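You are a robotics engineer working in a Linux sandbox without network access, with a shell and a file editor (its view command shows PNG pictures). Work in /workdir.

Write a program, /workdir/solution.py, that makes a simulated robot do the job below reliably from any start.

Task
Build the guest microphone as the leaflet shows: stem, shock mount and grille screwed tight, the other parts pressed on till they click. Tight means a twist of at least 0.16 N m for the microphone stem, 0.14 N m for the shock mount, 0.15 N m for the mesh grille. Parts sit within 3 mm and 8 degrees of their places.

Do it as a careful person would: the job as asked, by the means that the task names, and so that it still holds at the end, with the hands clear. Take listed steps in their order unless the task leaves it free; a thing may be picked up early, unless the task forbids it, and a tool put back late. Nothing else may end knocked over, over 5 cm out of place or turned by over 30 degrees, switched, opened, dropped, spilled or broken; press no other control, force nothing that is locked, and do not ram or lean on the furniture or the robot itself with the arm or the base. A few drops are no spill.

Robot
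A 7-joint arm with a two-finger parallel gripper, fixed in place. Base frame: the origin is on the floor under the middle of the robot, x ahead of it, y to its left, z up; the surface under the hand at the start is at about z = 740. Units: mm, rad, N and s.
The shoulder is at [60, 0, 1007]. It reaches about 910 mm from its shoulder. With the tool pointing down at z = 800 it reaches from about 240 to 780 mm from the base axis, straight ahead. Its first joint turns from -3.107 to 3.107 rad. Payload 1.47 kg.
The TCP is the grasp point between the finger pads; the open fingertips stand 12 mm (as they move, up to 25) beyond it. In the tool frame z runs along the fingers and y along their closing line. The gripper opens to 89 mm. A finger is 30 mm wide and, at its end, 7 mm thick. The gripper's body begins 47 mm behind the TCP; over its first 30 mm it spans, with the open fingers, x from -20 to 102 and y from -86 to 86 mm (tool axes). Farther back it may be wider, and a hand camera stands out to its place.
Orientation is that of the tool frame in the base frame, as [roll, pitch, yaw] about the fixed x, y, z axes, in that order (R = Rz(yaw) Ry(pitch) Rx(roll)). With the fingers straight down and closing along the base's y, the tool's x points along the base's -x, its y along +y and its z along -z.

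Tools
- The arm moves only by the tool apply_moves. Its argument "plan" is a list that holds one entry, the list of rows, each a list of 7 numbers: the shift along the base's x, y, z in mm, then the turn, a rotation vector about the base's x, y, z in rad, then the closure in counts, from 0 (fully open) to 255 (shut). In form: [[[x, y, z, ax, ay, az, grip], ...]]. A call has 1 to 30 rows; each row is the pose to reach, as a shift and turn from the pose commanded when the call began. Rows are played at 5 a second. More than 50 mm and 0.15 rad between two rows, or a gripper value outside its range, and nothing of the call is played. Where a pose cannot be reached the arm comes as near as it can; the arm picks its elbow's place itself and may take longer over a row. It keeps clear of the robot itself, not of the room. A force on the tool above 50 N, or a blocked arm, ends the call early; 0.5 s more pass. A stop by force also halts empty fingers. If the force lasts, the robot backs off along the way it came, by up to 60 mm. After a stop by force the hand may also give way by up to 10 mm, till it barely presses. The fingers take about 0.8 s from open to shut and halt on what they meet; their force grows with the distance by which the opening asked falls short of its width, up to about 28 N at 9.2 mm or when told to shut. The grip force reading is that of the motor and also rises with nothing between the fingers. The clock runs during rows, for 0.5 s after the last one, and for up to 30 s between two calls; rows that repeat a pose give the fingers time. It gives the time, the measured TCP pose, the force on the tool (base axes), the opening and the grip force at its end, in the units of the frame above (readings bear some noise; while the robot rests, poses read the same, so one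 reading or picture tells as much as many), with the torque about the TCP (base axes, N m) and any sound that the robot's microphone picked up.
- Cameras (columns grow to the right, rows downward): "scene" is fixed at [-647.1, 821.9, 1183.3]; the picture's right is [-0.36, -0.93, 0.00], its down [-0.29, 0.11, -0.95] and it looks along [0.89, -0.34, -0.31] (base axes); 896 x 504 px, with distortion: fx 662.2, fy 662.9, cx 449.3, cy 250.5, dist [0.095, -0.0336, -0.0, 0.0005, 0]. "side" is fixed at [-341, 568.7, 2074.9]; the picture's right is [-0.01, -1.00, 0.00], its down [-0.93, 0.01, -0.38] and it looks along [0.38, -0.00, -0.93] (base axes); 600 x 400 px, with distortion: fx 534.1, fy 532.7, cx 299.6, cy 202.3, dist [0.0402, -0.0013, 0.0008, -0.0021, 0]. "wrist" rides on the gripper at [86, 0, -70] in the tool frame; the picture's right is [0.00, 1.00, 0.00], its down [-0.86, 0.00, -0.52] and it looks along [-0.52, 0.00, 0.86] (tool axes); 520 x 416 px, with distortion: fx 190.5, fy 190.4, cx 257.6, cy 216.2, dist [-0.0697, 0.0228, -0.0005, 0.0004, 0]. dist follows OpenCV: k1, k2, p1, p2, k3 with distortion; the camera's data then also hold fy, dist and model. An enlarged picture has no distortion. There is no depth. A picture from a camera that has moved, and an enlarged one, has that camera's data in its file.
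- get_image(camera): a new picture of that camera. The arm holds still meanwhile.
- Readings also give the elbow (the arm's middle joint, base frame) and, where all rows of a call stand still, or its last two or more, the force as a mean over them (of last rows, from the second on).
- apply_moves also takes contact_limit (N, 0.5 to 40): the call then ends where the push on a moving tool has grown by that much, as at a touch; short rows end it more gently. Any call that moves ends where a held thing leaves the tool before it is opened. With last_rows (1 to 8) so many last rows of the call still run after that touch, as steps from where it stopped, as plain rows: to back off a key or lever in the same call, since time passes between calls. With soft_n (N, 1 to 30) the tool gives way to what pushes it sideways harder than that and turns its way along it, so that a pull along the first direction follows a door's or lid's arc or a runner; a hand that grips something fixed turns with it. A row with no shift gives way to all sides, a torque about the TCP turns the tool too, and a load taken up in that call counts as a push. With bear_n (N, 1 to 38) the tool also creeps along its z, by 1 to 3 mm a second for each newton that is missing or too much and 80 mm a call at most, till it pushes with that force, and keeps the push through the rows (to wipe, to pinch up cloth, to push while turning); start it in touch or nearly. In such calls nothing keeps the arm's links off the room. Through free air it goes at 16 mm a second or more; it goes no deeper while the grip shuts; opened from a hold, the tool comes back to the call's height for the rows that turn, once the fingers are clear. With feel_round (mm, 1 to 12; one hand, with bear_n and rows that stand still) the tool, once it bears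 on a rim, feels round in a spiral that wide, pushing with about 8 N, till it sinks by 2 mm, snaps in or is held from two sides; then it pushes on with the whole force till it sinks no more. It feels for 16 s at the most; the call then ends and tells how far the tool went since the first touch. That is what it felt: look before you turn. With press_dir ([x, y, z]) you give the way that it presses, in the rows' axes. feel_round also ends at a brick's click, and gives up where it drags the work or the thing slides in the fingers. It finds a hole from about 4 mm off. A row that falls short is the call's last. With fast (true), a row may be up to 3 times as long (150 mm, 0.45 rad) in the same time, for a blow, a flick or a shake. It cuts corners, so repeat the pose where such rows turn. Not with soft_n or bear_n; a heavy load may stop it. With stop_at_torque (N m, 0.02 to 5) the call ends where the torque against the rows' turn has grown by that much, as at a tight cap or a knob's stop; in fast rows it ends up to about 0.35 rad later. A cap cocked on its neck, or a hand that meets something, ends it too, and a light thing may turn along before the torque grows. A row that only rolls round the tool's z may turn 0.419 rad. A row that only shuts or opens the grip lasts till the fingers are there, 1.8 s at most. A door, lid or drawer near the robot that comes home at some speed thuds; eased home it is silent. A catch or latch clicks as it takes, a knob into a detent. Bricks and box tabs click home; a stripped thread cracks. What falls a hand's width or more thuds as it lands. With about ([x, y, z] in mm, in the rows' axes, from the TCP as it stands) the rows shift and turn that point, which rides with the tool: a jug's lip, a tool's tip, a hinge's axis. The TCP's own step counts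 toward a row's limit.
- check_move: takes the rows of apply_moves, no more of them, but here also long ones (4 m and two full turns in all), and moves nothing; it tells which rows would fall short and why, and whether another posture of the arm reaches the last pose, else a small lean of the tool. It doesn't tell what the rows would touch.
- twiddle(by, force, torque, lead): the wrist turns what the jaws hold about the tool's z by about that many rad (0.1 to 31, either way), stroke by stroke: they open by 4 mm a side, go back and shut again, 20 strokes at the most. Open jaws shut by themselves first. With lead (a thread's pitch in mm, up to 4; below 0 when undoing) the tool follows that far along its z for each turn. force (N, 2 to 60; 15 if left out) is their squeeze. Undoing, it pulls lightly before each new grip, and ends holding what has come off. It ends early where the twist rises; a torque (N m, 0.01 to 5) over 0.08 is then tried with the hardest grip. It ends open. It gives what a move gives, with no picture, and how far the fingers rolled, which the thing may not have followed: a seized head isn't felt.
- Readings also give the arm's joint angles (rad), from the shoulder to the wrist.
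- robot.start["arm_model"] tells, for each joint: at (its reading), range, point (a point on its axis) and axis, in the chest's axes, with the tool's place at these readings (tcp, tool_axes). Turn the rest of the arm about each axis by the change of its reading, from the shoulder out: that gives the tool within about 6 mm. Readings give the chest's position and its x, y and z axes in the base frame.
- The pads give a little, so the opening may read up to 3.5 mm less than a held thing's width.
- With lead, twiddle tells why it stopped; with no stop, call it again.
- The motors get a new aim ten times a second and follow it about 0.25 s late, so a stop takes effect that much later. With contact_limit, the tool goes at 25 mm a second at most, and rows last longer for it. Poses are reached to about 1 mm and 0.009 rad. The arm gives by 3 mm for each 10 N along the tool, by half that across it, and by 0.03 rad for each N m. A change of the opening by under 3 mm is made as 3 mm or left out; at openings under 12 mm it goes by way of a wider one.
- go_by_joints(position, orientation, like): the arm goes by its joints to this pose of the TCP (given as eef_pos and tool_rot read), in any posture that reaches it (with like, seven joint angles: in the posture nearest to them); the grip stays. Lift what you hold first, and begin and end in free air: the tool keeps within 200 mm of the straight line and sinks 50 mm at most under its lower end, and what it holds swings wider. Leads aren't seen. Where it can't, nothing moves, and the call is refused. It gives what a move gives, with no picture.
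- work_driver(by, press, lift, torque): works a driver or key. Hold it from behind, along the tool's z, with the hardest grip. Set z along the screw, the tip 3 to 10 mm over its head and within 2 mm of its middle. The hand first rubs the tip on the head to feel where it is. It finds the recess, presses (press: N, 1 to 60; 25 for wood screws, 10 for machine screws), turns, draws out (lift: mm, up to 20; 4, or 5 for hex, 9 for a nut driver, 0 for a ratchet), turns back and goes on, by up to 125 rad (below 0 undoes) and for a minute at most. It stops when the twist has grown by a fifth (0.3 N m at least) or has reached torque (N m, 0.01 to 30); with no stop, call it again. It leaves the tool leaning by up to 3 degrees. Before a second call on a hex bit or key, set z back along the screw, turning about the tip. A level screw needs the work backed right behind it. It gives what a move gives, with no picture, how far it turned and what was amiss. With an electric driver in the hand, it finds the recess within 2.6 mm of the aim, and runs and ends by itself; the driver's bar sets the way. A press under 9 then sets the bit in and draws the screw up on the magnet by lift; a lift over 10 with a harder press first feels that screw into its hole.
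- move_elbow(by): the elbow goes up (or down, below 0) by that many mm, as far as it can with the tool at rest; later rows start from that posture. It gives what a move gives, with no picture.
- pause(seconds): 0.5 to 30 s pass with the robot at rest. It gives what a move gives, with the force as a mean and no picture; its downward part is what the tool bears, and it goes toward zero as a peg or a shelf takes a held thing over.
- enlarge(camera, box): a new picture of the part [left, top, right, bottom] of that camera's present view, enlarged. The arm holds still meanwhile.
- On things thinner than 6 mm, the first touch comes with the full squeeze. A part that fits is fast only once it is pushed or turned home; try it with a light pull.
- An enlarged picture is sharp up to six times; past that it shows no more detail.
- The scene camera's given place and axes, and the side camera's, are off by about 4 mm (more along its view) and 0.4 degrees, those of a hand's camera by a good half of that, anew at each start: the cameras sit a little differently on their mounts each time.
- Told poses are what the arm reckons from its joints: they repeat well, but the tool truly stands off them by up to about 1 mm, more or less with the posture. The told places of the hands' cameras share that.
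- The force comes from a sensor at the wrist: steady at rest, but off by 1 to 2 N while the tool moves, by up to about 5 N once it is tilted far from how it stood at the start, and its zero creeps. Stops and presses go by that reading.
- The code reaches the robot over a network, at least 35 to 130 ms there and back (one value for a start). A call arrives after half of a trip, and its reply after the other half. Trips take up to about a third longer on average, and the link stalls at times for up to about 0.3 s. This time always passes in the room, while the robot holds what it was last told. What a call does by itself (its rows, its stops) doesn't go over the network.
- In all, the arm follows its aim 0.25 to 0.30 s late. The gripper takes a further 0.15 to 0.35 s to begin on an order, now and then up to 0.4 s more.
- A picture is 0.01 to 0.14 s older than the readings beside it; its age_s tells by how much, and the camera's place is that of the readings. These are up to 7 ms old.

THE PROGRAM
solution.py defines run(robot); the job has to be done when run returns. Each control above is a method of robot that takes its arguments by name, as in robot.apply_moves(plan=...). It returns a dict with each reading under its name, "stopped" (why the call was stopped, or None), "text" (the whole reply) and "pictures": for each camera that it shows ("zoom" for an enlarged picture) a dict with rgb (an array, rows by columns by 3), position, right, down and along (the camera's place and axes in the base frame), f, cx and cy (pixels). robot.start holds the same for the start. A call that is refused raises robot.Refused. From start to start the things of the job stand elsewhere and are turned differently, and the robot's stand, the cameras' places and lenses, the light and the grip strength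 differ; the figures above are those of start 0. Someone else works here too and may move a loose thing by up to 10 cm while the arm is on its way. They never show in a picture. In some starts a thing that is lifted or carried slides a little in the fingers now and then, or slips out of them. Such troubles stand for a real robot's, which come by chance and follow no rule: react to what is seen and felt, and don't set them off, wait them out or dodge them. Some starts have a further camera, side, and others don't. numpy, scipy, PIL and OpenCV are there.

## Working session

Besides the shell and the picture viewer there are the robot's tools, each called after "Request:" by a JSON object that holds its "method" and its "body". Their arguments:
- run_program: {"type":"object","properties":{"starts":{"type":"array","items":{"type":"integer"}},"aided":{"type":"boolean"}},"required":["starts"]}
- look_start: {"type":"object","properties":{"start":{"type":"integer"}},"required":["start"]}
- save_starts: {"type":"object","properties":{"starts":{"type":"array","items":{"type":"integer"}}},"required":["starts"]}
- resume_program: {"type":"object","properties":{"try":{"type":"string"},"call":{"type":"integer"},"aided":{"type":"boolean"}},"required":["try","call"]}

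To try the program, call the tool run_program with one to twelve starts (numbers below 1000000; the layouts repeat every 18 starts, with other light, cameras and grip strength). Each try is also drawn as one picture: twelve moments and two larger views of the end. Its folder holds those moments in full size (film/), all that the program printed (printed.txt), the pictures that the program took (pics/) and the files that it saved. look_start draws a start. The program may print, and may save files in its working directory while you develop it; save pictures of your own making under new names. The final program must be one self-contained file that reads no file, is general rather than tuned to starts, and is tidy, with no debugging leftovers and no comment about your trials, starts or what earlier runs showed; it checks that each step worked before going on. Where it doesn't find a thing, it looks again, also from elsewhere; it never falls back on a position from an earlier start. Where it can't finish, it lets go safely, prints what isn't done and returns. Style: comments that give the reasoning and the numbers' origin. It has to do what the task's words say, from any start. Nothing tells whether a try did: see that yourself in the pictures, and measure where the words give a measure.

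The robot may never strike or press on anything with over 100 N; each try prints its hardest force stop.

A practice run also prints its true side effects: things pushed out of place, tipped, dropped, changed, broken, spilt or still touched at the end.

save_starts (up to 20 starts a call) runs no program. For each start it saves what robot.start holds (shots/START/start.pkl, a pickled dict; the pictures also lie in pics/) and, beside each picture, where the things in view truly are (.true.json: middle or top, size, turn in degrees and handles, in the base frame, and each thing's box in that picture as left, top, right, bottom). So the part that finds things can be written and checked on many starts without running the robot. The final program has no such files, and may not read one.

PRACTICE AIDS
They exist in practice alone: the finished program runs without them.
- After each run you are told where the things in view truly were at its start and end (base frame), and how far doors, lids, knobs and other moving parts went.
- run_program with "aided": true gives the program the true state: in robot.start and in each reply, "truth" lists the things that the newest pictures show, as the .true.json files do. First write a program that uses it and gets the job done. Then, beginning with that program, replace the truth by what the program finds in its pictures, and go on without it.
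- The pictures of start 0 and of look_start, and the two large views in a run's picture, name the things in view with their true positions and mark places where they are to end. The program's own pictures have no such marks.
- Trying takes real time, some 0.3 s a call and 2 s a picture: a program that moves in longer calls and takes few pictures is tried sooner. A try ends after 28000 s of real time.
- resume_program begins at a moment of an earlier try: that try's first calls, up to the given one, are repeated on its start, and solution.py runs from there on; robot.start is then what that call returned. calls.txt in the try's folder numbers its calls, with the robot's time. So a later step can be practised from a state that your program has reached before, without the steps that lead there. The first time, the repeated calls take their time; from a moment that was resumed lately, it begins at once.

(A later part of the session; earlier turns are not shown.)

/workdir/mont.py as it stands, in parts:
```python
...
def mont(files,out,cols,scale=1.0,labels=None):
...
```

View /workdir/v/a.png

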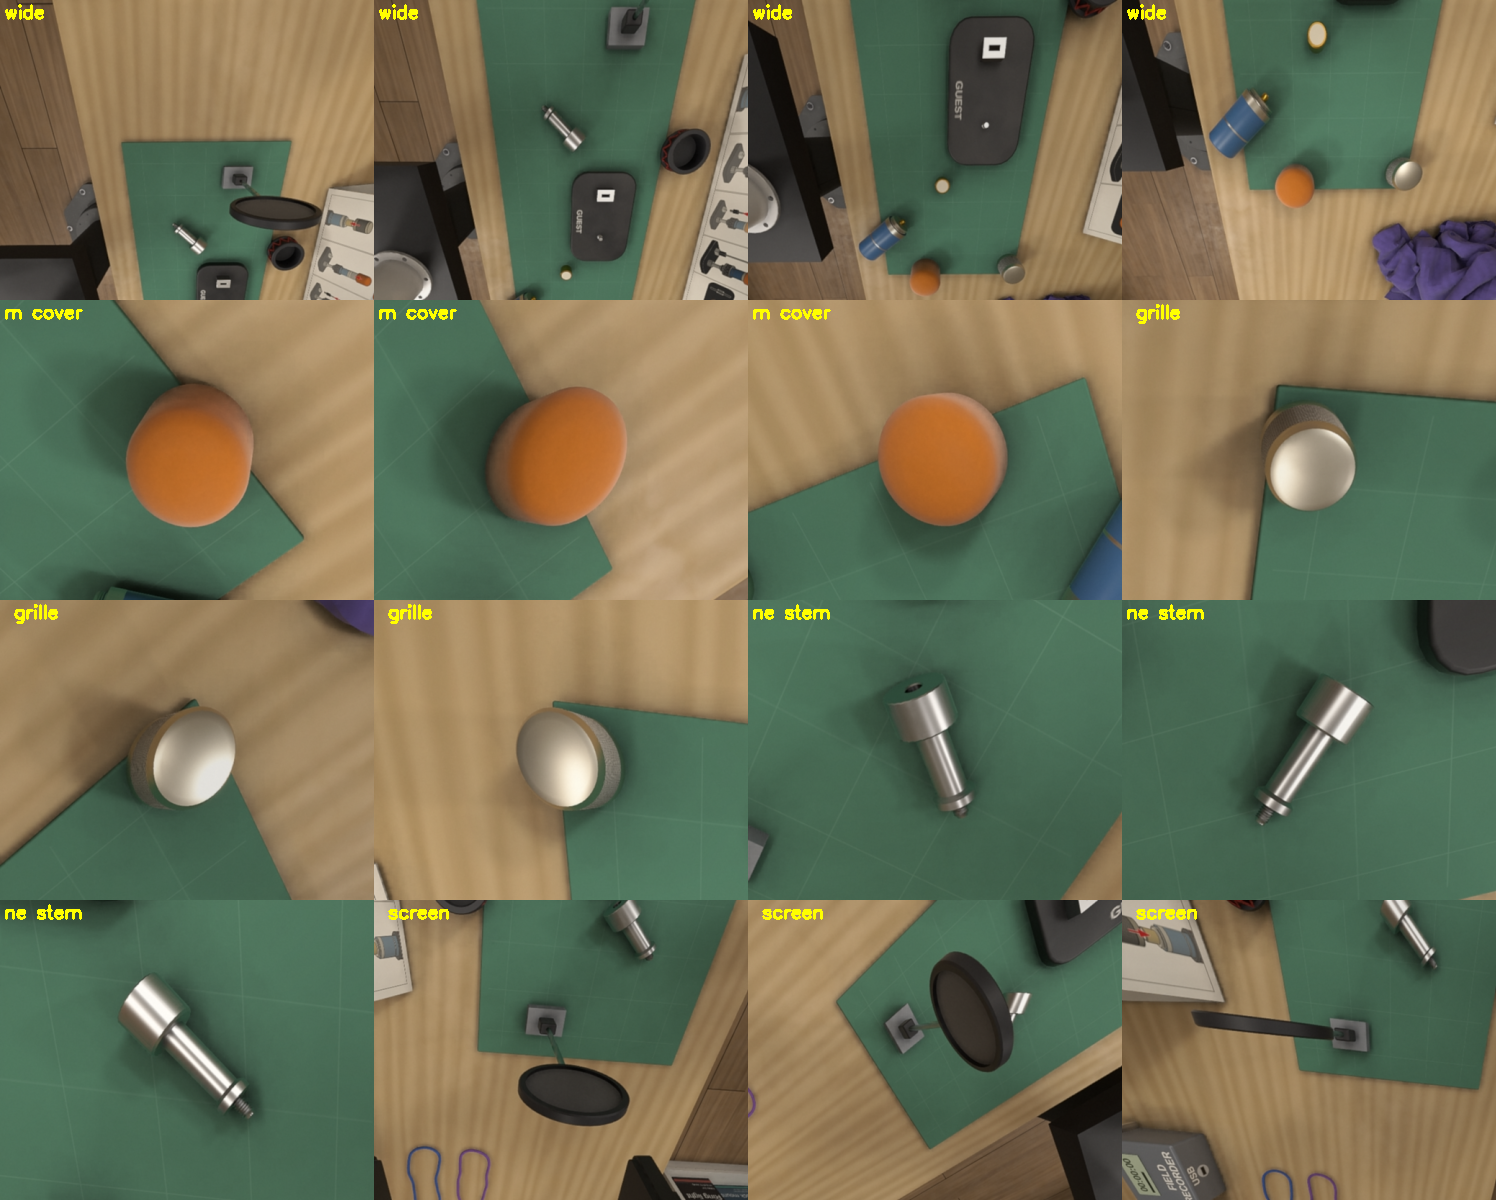

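Request:
{"method": "run_program", "body": {"starts": [19,20,22,23,24,25,26,27,28,29,30,31], "aided": true}}

```text
start 19: the program ran to its end; ended at 62 s after 52 calls; force stops 0; side effects: none; picture: runs/019_start19/film.png
truly, at the start (base frame, mm): microphone stem middle [95.0, 605.0, 759.0], turned -97.0 degrees; shock mount middle [216.0, 805.0, 762.0], turned -169.0 degrees; microphone body middle [225.0, 340.0, 767.0], turned -137.0 degrees; microphone capsule middle [293.0, 631.0, 757.0], turned -70.0 degrees; mesh grille middle [487.0, 320.0, 768.0], turned -61.0 degrees; foam cover middle [469.0, 476.0, 773.0], turned 163.0 degrees; pop screen middle [110.0, 704.0, 857.0], turned -45.0 degrees; microphone foot middle [272.0, 527.0, 763.0], turned -45.0 degrees; green work board middle [244.0, 499.0, 751.0], turned -45.0 degrees
truly, at the end (base frame, mm): microphone stem middle [95.0, 605.0, 759.0], turned -97.0 degrees; shock mount middle [216.0, 805.0, 762.0], turned -169.0 degrees; microphone body middle [225.0, 340.0, 767.0], turned -137.0 degrees; microphone capsule middle [293.0, 631.0, 757.0], turned -70.0 degrees; mesh grille middle [487.0, 320.0, 768.0], turned -61.0 degrees; foam cover middle [469.0, 476.0, 773.0], turned 163.0 degrees; pop screen middle [110.0, 704.0, 857.0], turned -45.0 degrees; microphone foot middle [272.0, 527.0, 763.0], turned -45.0 degrees; green work board middle [244.0, 499.0, 751.0], turned -45.0 degrees; guest microphone leaflet middle [535.0, 676.0, 873.0], turned -55.0 degrees

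start 20: the program ran to its end; ended at 65 s after 55 calls; force stops 0; side effects: none; picture: runs/019_start20/film.png
truly, at the start (base frame, mm): microphone stem middle [90.0, 581.0, 759.0], turned -156.0 degrees; shock mount middle [138.0, 675.0, 768.0], turned -45.0 degrees; microphone body middle [166.0, 445.0, 767.0], turned 3.0 degrees; microphone capsule middle [281.0, 634.0, 757.0], turned 155.0 degrees; mesh grille middle [473.0, 350.0, 763.0], turned 81.0 degrees; foam cover middle [310.0, 257.0, 775.0], turned -60.0 degrees; pop screen middle [74.0, 739.0, 857.0], turned -45.0 degrees; microphone foot middle [237.0, 562.0, 763.0], turned -45.0 degrees; green work board middle [209.0, 534.0, 751.0], turned -45.0 degrees
truly, at the end (base frame, mm): microphone stem middle [90.0, 581.0, 759.0], turned -156.0 degrees; shock mount middle [138.0, 675.0, 768.0], turned -45.0 degrees; microphone body middle [166.0, 445.0, 767.0], turned 3.0 degrees; microphone capsule middle [281.0, 634.0, 757.0], turned 155.0 degrees; mesh grille middle [473.0, 350.0, 763.0], turned 81.0 degrees; foam cover middle [310.0, 257.0, 775.0], turned -60.0 degrees; pop screen middle [74.0, 739.0, 857.0], turned -45.0 degrees; microphone foot middle [237.0, 562.0, 763.0], turned -45.0 degrees; green work board middle [209.0, 534.0, 751.0], turned -45.0 degrees; guest microphone leaflet middle [458.0, 763.0, 873.0], turned -38.0 degrees

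start 22: the program ran to its end; ended at 85 s after 62 calls; force stops 0; side effects: none; picture: runs/019_start22/film.png
truly, at the start (base frame, mm): microphone stem middle [394.0, 494.0, 759.0], turned 27.0 degrees; shock mount middle [320.0, 505.0, 768.0], turned -105.0 degrees; microphone body middle [526.0, 117.0, 767.0], turned 13.0 degrees; microphone capsule middle [564.0, 336.0, 754.0], turned 123.0 degrees; mesh grille middle [331.0, 70.0, 769.0], turned 84.0 degrees; foam cover middle [291.0, -9.0, 773.0], turned -53.0 degrees; pop screen middle [475.0, 520.0, 857.0], turned -90.0 degrees; green work board middle [425.0, 280.0, 751.0], turned -90.0 degrees; microphone foot middle [465.0, 280.0, 763.0], turned -90.0 degrees
truly, at the end (base frame, mm): microphone stem middle [394.0, 494.0, 759.0], turned 27.0 degrees; shock mount middle [320.0, 505.0, 768.0], turned -105.0 degrees; microphone body middle [526.0, 117.0, 767.0], turned 13.0 degrees; microphone capsule middle [564.0, 336.0, 754.0], turned 123.0 degrees; mesh grille middle [331.0, 70.0, 769.0], turned 84.0 degrees; foam cover middle [291.0, -9.0, 773.0], turned -53.0 degrees; pop screen middle [475.0, 520.0, 857.0], turned -90.0 degrees; microphone foot middle [465.0, 280.0, 763.0], turned -90.0 degrees; green work board middle [425.0, 280.0, 751.0], turned -90.0 degrees; guest microphone leaflet middle [760.0, 305.0, 873.0], turned -77.0 degrees

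start 23: the program ran to its end; ended at 71 s after 59 calls; force stops 0; side effects: none; picture: runs/019_start23/film.png
truly, at the start (base frame, mm): microphone stem middle [186.0, 542.0, 759.0], turned 117.0 degrees; shock mount middle [262.0, 687.0, 762.0], turned -179.0 degrees; microphone body middle [414.0, 340.0, 767.0], turned 112.0 degrees; microphone capsule middle [308.0, 359.0, 757.0], turned 145.0 degrees; mesh grille middle [528.0, 429.0, 763.0], turned -42.0 degrees; foam cover middle [346.0, 192.0, 773.0], turned 68.0 degrees; pop screen middle [145.0, 668.0, 857.0], turned -45.0 degrees; microphone foot middle [308.0, 491.0, 763.0], turned -45.0 degrees; green work board middle [279.0, 463.0, 751.0], turned -45.0 degrees
truly, at the end (base frame, mm): microphone stem middle [186.0, 542.0, 759.0], turned 117.0 degrees; shock mount middle [262.0, 687.0, 762.0], turned -179.0 degrees; microphone body middle [414.0, 340.0, 767.0], turned 112.0 degrees; microphone capsule middle [308.0, 359.0, 757.0], turned 145.0 degrees; mesh grille middle [528.0, 429.0, 763.0], turned -42.0 degrees; foam cover middle [346.0, 192.0, 773.0], turned 68.0 degrees; pop screen middle [145.0, 668.0, 857.0], turned -45.0 degrees; microphone foot middle [308.0, 491.0, 763.0], turned -45.0 degrees; green work board middle [279.0, 463.0, 751.0], turned -45.0 degrees; guest microphone leaflet middle [507.0, 683.0, 873.0], turned -49.0 degrees

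start 24: the program ran to its end; ended at 66 s after 58 calls; force stops 0; side effects: none; picture: runs/019_start24/film.png
truly, at the start (base frame, mm): microphone stem middle [29.0, 629.0, 759.0], turned 0.0 degrees; shock mount middle [-70.0, 603.0, 768.0], turned 49.0 degrees; microphone body middle [79.0, 493.0, 767.0], turned 46.0 degrees; microphone capsule middle [173.0, 413.0, 757.0], turned 169.0 degrees; mesh grille middle [432.0, 387.0, 769.0], turned -43.0 degrees; foam cover middle [329.0, 250.0, 775.0], turned 24.0 degrees; pop screen middle [39.0, 704.0, 857.0], turned -45.0 degrees; microphone foot middle [202.0, 527.0, 763.0], turned -45.0 degrees; green work board middle [173.0, 499.0, 751.0], turned -45.0 degrees
truly, at the end (base frame, mm): microphone stem middle [29.0, 629.0, 759.0], turned 0.0 degrees; shock mount middle [-70.0, 603.0, 768.0], turned 49.0 degrees; microphone body middle [79.0, 493.0, 767.0], turned 46.0 degrees; microphone capsule middle [173.0, 413.0, 757.0], turned 169.0 degrees; mesh grille middle [432.0, 387.0, 769.0], turned -43.0 degrees; foam cover middle [329.0, 250.0, 775.0], turned 24.0 degrees; pop screen middle [39.0, 704.0, 857.0], turned -45.0 degrees; microphone foot middle [202.0, 527.0, 763.0], turned -45.0 degrees; green work board middle [173.0, 499.0, 751.0], turned -45.0 degrees; guest microphone leaflet middle [416.0, 730.0, 873.0], turned -55.0 degrees

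start 25: the program ran to its end; ended at 62 s after 55 calls; force stops 0; side effects: none; picture: runs/019_start25/film.png
truly, at the start (base frame, mm): microphone stem middle [54.0, 640.0, 759.0], turned -18.0 degrees; shock mount middle [138.0, 675.0, 768.0], turned -45.0 degrees; microphone body middle [126.0, 432.0, 767.0], turned -24.0 degrees; microphone capsule middle [322.0, 463.0, 757.0], turned 2.0 degrees; mesh grille middle [446.0, 374.0, 769.0], turned 105.0 degrees; foam cover middle [303.0, 350.0, 775.0], turned -60.0 degrees; pop screen middle [74.0, 739.0, 857.0], turned -45.0 degrees; purple t-shirt middle [689.0, 390.0, 784.0], its own corners (two of the hem, then the upper outer ends) [[617.0, 450.0, 743.0], [709.0, 395.0, 742.0], [541.0, 355.0, 752.0], [682.0, 480.0, 741.0]], the middle of its top edge [744.0, 289.0, 745.0], 12% lying open; microphone foot middle [237.0, 562.0, 763.0], turned -45.0 degrees; green work board middle [209.0, 534.0, 751.0], turned -45.0 degrees
truly, at the end (base frame, mm): microphone stem middle [54.0, 640.0, 759.0], turned -18.0 degrees; shock mount middle [138.0, 675.0, 768.0], turned -45.0 degrees; microphone body middle [126.0, 432.0, 767.0], turned -24.0 degrees; microphone capsule middle [322.0, 463.0, 757.0], turned 2.0 degrees; mesh grille middle [446.0, 374.0, 769.0], turned 105.0 degrees; foam cover middle [303.0, 350.0, 775.0], turned -60.0 degrees; pop screen middle [74.0, 739.0, 857.0], turned -45.0 degrees; microphone foot middle [237.0, 562.0, 763.0], turned -45.0 degrees; green work board middle [209.0, 534.0, 751.0], turned -45.0 degrees; guest microphone leaflet middle [416.0, 772.0, 873.0], turned -51.0 degrees

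start 26: the program ran to its end; ended at 65 s after 58 calls; force stops 0; side effects: none; picture: runs/019_start26/film.png
truly, at the start (base frame, mm): microphone stem middle [115.0, 496.0, 759.0], turned -102.0 degrees; shock mount middle [185.0, 664.0, 768.0], turned 77.0 degrees; microphone body middle [231.0, 288.0, 767.0], turned 93.0 degrees; microphone capsule middle [194.0, 329.0, 757.0], turned -86.0 degrees; mesh grille middle [425.0, 409.0, 769.0], turned -110.0 degrees; foam cover middle [334.0, 217.0, 775.0], turned 41.0 degrees; pop screen middle [74.0, 668.0, 857.0], turned -45.0 degrees; green work board middle [209.0, 463.0, 751.0], turned -45.0 degrees; microphone foot middle [237.0, 491.0, 763.0], turned -45.0 degrees
truly, at the end (base frame, mm): microphone stem middle [115.0, 496.0, 759.0], turned -102.0 degrees; shock mount middle [185.0, 664.0, 768.0], turned 77.0 degrees; microphone body middle [231.0, 288.0, 767.0], turned 93.0 degrees; microphone capsule middle [194.0, 329.0, 757.0], turned -86.0 degrees; mesh grille middle [425.0, 409.0, 769.0], turned -110.0 degrees; foam cover middle [334.0, 217.0, 775.0], turned 41.0 degrees; pop screen middle [74.0, 668.0, 857.0], turned -45.0 degrees; microphone foot middle [237.0, 491.0, 763.0], turned -45.0 degrees; green work board middle [209.0, 463.0, 751.0], turned -45.0 degrees; guest microphone leaflet middle [467.0, 710.0, 873.0], turned -32.0 degrees

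start 27: the program ran to its end; ended at 72 s after 56 calls; force stops 0; side effects: none; picture: runs/019_start27/film.png
truly, at the start (base frame, mm): microphone stem middle [163.0, 629.0, 759.0], turned 32.0 degrees; shock mount middle [229.0, 709.0, 766.0], turned 174.0 degrees; microphone body middle [324.0, 396.0, 767.0], turned 15.0 degrees; microphone capsule middle [232.0, 294.0, 751.0], turned -44.0 degrees; mesh grille middle [494.0, 392.0, 769.0], turned 177.0 degrees; foam cover middle [350.0, 223.0, 775.0], turned 102.0 degrees; pop screen middle [110.0, 704.0, 857.0], turned -45.0 degrees; microphone foot middle [272.0, 527.0, 763.0], turned -45.0 degrees; green work board middle [244.0, 499.0, 751.0], turned -45.0 degrees; purple t-shirt middle [724.0, 354.0, 784.0], its own corners (two of the hem, then the upper outer ends) [[652.0, 415.0, 743.0], [744.0, 360.0, 742.0], [576.0, 320.0, 752.0], [718.0, 445.0, 741.0]], the middle of its top edge [780.0, 254.0, 745.0], 12% lying open
truly, at the end (base frame, mm): microphone stem middle [163.0, 629.0, 759.0], turned 32.0 degrees; shock mount middle [229.0, 709.0, 766.0], turned 174.0 degrees; microphone body middle [324.0, 396.0, 767.0], turned 15.0 degrees; microphone capsule middle [232.0, 294.0, 751.0], turned -44.0 degrees; mesh grille middle [494.0, 392.0, 769.0], turned 177.0 degrees; foam cover middle [350.0, 223.0, 775.0], turned 102.0 degrees; pop screen middle [110.0, 704.0, 857.0], turned -45.0 degrees; microphone foot middle [272.0, 527.0, 763.0], turned -45.0 degrees; green work board middle [244.0, 499.0, 751.0], turned -45.0 degrees; guest microphone leaflet middle [517.0, 729.0, 873.0], turned -62.0 degrees

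start 28: the program ran to its end; ended at 73 s after 60 calls; force stops 0; side effects: none; picture: runs/019_start28/film.png
truly, at the start (base frame, mm): microphone stem middle [97.0, 563.0, 759.0], turned 114.0 degrees; shock mount middle [-9.0, 609.0, 768.0], turned -39.0 degrees; microphone body middle [392.0, 436.0, 767.0], turned -5.0 degrees; microphone capsule middle [123.0, 417.0, 757.0], turned 109.0 degrees; mesh grille middle [461.0, 264.0, 763.0], turned -180.0 degrees; foam cover middle [277.0, 229.0, 775.0], turned -56.0 degrees; pop screen middle [74.0, 668.0, 857.0], turned -45.0 degrees; microphone foot middle [237.0, 491.0, 763.0], turned -45.0 degrees; green work board middle [209.0, 463.0, 751.0], turned -45.0 degrees; guest microphone leaflet middle [383.0, 700.0, 873.0], turned -37.0 degrees
truly, at the end (base frame, mm): microphone stem middle [97.0, 563.0, 759.0], turned 114.0 degrees; shock mount middle [-9.0, 609.0, 768.0], turned -39.0 degrees; microphone body middle [392.0, 436.0, 767.0], turned -5.0 degrees; microphone capsule middle [123.0, 417.0, 757.0], turned 109.0 degrees; mesh grille middle [461.0, 264.0, 763.0], turned -180.0 degrees; foam cover middle [277.0, 229.0, 775.0], turned -56.0 degrees; pop screen middle [74.0, 668.0, 857.0], turned -45.0 degrees; microphone foot middle [237.0, 491.0, 763.0], turned -45.0 degrees; green work board middle [209.0, 463.0, 751.0], turned -45.0 degrees; guest microphone leaflet middle [383.0, 700.0, 873.0], turned -37.0 degrees

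start 29: the program ran to its end; ended at 83 s after 65 calls; force stops 0; side effects: none; picture: runs/019_start29/film.png
truly, at the start (base frame, mm): microphone stem middle [366.0, 98.0, 759.0], turned 115.0 degrees; shock mount middle [325.0, 308.0, 768.0], turned 18.0 degrees; microphone body middle [438.0, -56.0, 767.0], turned -46.0 degrees; microphone capsule middle [302.0, 102.0, 757.0], turned 140.0 degrees; mesh grille middle [528.0, -114.0, 769.0], turned -18.0 degrees; foam cover middle [400.0, -174.0, 775.0], turned 100.0 degrees; pop screen middle [475.0, 320.0, 857.0], turned -90.0 degrees; microphone foot middle [465.0, 80.0, 763.0], turned -90.0 degrees; green work board middle [425.0, 80.0, 751.0], turned -90.0 degrees
truly, at the end (base frame, mm): microphone stem middle [366.0, 98.0, 759.0], turned 115.0 degrees; shock mount middle [325.0, 308.0, 768.0], turned 18.0 degrees; microphone body middle [438.0, -56.0, 767.0], turned -46.0 degrees; microphone capsule middle [302.0, 102.0, 757.0], turned 140.0 degrees; mesh grille middle [528.0, -114.0, 769.0], turned -18.0 degrees; foam cover middle [400.0, -174.0, 775.0], turned 100.0 degrees; pop screen middle [475.0, 320.0, 857.0], turned -90.0 degrees; microphone foot middle [465.0, 80.0, 763.0], turned -90.0 degrees; green work board middle [425.0, 80.0, 751.0], turned -90.0 degrees; guest microphone leaflet middle [711.0, 100.0, 873.0], turned -79.0 degrees

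start 30: the program ran to its end; ended at 64 s after 58 calls; force stops 0; side effects: none; picture: runs/019_start30/film.png
truly, at the start (base frame, mm): microphone stem middle [89.0, 588.0, 759.0], turned 74.0 degrees; shock mount middle [192.0, 658.0, 768.0], turned 91.0 degrees; microphone body middle [309.0, 368.0, 767.0], turned 144.0 degrees; microphone capsule middle [173.0, 440.0, 757.0], turned -60.0 degrees; mesh grille middle [450.0, 334.0, 769.0], turned 7.0 degrees; foam cover middle [354.0, 281.0, 775.0], turned -67.0 degrees; pop screen middle [110.0, 704.0, 857.0], turned -45.0 degrees; microphone foot middle [272.0, 527.0, 763.0], turned -45.0 degrees; green work board middle [244.0, 499.0, 751.0], turned -45.0 degrees
truly, at the end (base frame, mm): microphone stem middle [89.0, 588.0, 759.0], turned 74.0 degrees; shock mount middle [192.0, 658.0, 768.0], turned 91.0 degrees; microphone body middle [309.0, 368.0, 767.0], turned 144.0 degrees; microphone capsule middle [173.0, 440.0, 757.0], turned -60.0 degrees; mesh grille middle [450.0, 334.0, 769.0], turned 7.0 degrees; foam cover middle [354.0, 281.0, 775.0], turned -67.0 degrees; pop screen middle [110.0, 704.0, 857.0], turned -45.0 degrees; microphone foot middle [272.0, 527.0, 763.0], turned -45.0 degrees; green work board middle [244.0, 499.0, 751.0], turned -45.0 degrees; guest microphone leaflet middle [521.0, 726.0, 873.0], turned -47.0 degrees

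start 31: the program ran to its end; ended at 69 s after 58 calls; force stops 0; side effects: none; picture: runs/019_start31/film.png
truly, at the start (base frame, mm): microphone stem middle [78.0, 511.0, 759.0], turned 78.0 degrees; shock mount middle [125.0, 675.0, 768.0], turned -60.0 degrees; microphone body middle [305.0, 390.0, 767.0], turned -25.0 degrees; microphone capsule middle [303.0, 465.0, 757.0], turned -47.0 degrees; mesh grille middle [233.0, 235.0, 767.0], turned 120.0 degrees; foam cover middle [441.0, 424.0, 774.0], turned -128.0 degrees; pop screen middle [39.0, 704.0, 857.0], turned -45.0 degrees; green work board middle [173.0, 499.0, 751.0], turned -45.0 degrees; microphone foot middle [202.0, 527.0, 763.0], turned -45.0 degrees
truly, at the end (base frame, mm): microphone stem middle [78.0, 511.0, 759.0], turned 78.0 degrees; shock mount middle [125.0, 675.0, 768.0], turned -60.0 degrees; microphone body middle [305.0, 390.0, 767.0], turned -25.0 degrees; microphone capsule middle [303.0, 465.0, 757.0], turned -47.0 degrees; mesh grille middle [233.0, 235.0, 767.0], turned 120.0 degrees; foam cover middle [441.0, 424.0, 774.0], turned -128.0 degrees; pop screen middle [39.0, 704.0, 857.0], turned -45.0 degrees; microphone foot middle [202.0, 527.0, 763.0], turned -45.0 degrees; green work board middle [173.0, 499.0, 751.0], turned -45.0 degrees; guest microphone leaflet middle [380.0, 784.0, 873.0], turned -57.0 degrees
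```

Request:
{"method": "run_program", "body": {"starts": [32,33,34,35], "aided": true}}

```text
start 32: the program ran to its end; ended at 82 s after 62 calls; force stops 0; side effects: none; picture: runs/020_start32/film.png
truly, at the start (base frame, mm): microphone stem middle [319.0, 285.0, 759.0], turned -150.0 degrees; shock mount middle [303.0, 425.0, 768.0], turned -60.0 degrees; microphone body middle [244.0, 167.0, 767.0], turned 175.0 degrees; microphone capsule middle [297.0, 190.0, 757.0], turned 68.0 degrees; mesh grille middle [470.0, -30.0, 769.0], turned -16.0 degrees; foam cover middle [332.0, -50.0, 775.0], turned 32.0 degrees; pop screen middle [425.0, 470.0, 857.0], turned -90.0 degrees; microphone foot middle [415.0, 230.0, 763.0], turned -90.0 degrees; green work board middle [375.0, 230.0, 751.0], turned -90.0 degrees; guest microphone leaflet middle [723.0, 176.0, 873.0], turned -98.0 degrees
truly, at the end (base frame, mm): microphone stem middle [319.0, 285.0, 759.0], turned -150.0 degrees; shock mount middle [303.0, 425.0, 768.0], turned -60.0 degrees; microphone body middle [244.0, 167.0, 767.0], turned 175.0 degrees; microphone capsule middle [297.0, 190.0, 757.0], turned 68.0 degrees; mesh grille middle [470.0, -30.0, 769.0], turned -16.0 degrees; foam cover middle [332.0, -50.0, 775.0], turned 32.0 degrees; pop screen middle [425.0, 470.0, 857.0], turned -90.0 degrees; microphone foot middle [415.0, 230.0, 763.0], turned -90.0 degrees; green work board middle [375.0, 230.0, 751.0], turned -90.0 degrees; guest microphone leaflet middle [723.0, 176.0, 873.0], turned -98.0 degrees

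start 33: the program ran to its end; ended at 76 s after 61 calls; force stops 0; side effects: none; picture: runs/020_start33/film.png
truly, at the start (base frame, mm): microphone stem middle [218.0, 381.0, 759.0], turned -97.0 degrees; shock mount middle [61.0, 447.0, 768.0], turned -86.0 degrees; microphone body middle [374.0, 328.0, 767.0], turned 42.0 degrees; microphone capsule middle [424.0, 426.0, 757.0], turned 152.0 degrees; mesh grille middle [320.0, 171.0, 769.0], turned 143.0 degrees; foam cover middle [469.0, 380.0, 775.0], turned -129.0 degrees; pop screen middle [110.0, 633.0, 857.0], turned -45.0 degrees; microphone foot middle [272.0, 456.0, 763.0], turned -45.0 degrees; green work board middle [244.0, 428.0, 751.0], turned -45.0 degrees
truly, at the end (base frame, mm): microphone stem middle [218.0, 381.0, 759.0], turned -97.0 degrees; shock mount middle [61.0, 447.0, 768.0], turned -86.0 degrees; microphone body middle [374.0, 328.0, 767.0], turned 42.0 degrees; microphone capsule middle [424.0, 426.0, 757.0], turned 152.0 degrees; mesh grille middle [320.0, 171.0, 769.0], turned 143.0 degrees; foam cover middle [469.0, 380.0, 775.0], turned -129.0 degrees; pop screen middle [110.0, 633.0, 857.0], turned -45.0 degrees; microphone foot middle [272.0, 456.0, 763.0], turned -45.0 degrees; green work board middle [244.0, 428.0, 751.0], turned -45.0 degrees; guest microphone leaflet middle [535.0, 573.0, 873.0], turned -52.0 degrees

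start 34: the program crashed; ended at 0 s after 0 calls; force stops 0; side effects: none; picture: runs/020_start34/film.png
truly, at the start (base frame, mm): microphone stem middle [155.0, 540.0, 759.0], turned -116.0 degrees; shock mount middle [124.0, 456.0, 768.0], turned -22.0 degrees; microphone body middle [458.0, 405.0, 767.0], turned -115.0 degrees; microphone capsule middle [209.0, 440.0, 757.0], turned -24.0 degrees; mesh grille middle [450.0, 321.0, 769.0], turned -118.0 degrees; foam cover middle [537.0, 270.0, 772.0], turned 37.0 degrees; pop screen middle [145.0, 668.0, 857.0], turned -45.0 degrees
truly, at the end (base frame, mm): microphone stem middle [155.0, 540.0, 759.0], turned -116.0 degrees; shock mount middle [124.0, 456.0, 768.0], turned -22.0 degrees; microphone body middle [458.0, 405.0, 767.0], turned -115.0 degrees; microphone capsule middle [209.0, 440.0, 757.0], turned -24.0 degrees; mesh grille middle [450.0, 321.0, 769.0], turned -118.0 degrees; foam cover middle [537.0, 270.0, 772.0], turned 37.0 degrees; pop screen middle [145.0, 668.0, 857.0], turned -45.0 degrees
Traceback (most recent call last):
  File "<string>", line 29, in run
KeyError: 'green work board'

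start 35: the program ran to its end; ended at 71 s after 58 calls; force stops 0; side effects: none; picture: runs/020_start35/film.png
truly, at the start (base frame, mm): microphone stem middle [70.0, 604.0, 759.0], turned -150.0 degrees; shock mount middle [221.0, 721.0, 766.0], turned -68.0 degrees; microphone body middle [176.0, 434.0, 767.0], turned 119.0 degrees; microphone capsule middle [404.0, 509.0, 757.0], turned 112.0 degrees; mesh grille middle [433.0, 392.0, 769.0], turned -39.0 degrees; foam cover middle [414.0, 203.0, 769.0], turned -58.0 degrees; pop screen middle [110.0, 704.0, 857.0], turned -45.0 degrees; green work board middle [244.0, 499.0, 751.0], turned -45.0 degrees; microphone foot middle [272.0, 527.0, 763.0], turned -45.0 degrees
truly, at the end (base frame, mm): microphone stem middle [70.0, 604.0, 759.0], turned -150.0 degrees; shock mount middle [221.0, 721.0, 766.0], turned -68.0 degrees; microphone body middle [176.0, 434.0, 767.0], turned 119.0 degrees; microphone capsule middle [404.0, 509.0, 757.0], turned 112.0 degrees; mesh grille middle [433.0, 392.0, 769.0], turned -39.0 degrees; foam cover middle [414.0, 203.0, 769.0], turned -58.0 degrees; pop screen middle [110.0, 704.0, 857.0], turned -45.0 degrees; microphone foot middle [272.0, 527.0, 763.0], turned -45.0 degrees; green work board middle [244.0, 499.0, 751.0], turned -45.0 degrees; guest microphone leaflet middle [534.0, 706.0, 873.0], turned -30.0 degrees
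```

```bash
cd /workdir && cat > data.py <<'EOF'
import pickle,glob,re,numpy as np
def load():
    D={}
    for f in glob.glob('/workdir/runs/0[12]*/data.pkl'):
        D[int(re.search(r'start(\d+)',f).group(1))]=pickle.load(open(f,'rb'))
    return dict(sorted(D.items()))
EOF
python3 - <<'EOF'
from data import *; from mont import mont
D=load()
mont([d['shots'][2]['pic']['rgb'][:,:,::-1].copy() for d in D.values()],'v/a.png',6,0.5,list(D))
EOF
```

```text
(no output)
```

View /workdir/v/a.png

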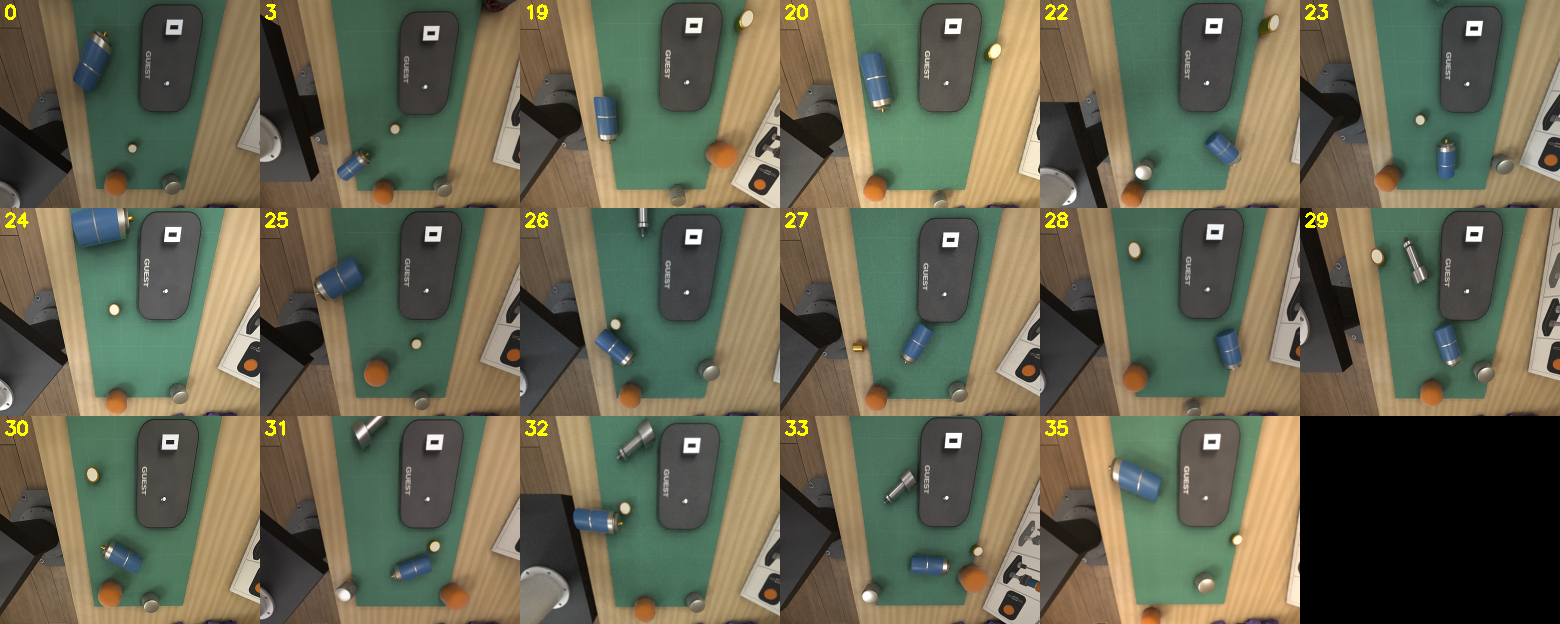

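```bash
cd /workdir && ls runs/020_start34/pics; python3 - <<'EOF'
from data import *; from mont import mont; import cv2
D=load()
ims=[cv2.resize(cv2.imread('runs/020_start34/pics/000_scene.png'),(520,293)),cv2.imread('runs/020_start34/pics/000_wrist.png')]
g=lambda x:(255*(x['pic']['rgb'][:,:,::-1]/255)**0.7).astype(np.uint8)
s=D[24]['shots']
ims+=[g(x) for x in s if x['tag']=='socket'][:2]+[g(x) for x in s if x['tag']=='microphone foot'][:2]
mont(ims,'v/a.png',3,1.0)
EOF
```

```text
000_scene.json
000_scene.png
000_side.json
000_side.png
000_wrist.json
000_wrist.png
```

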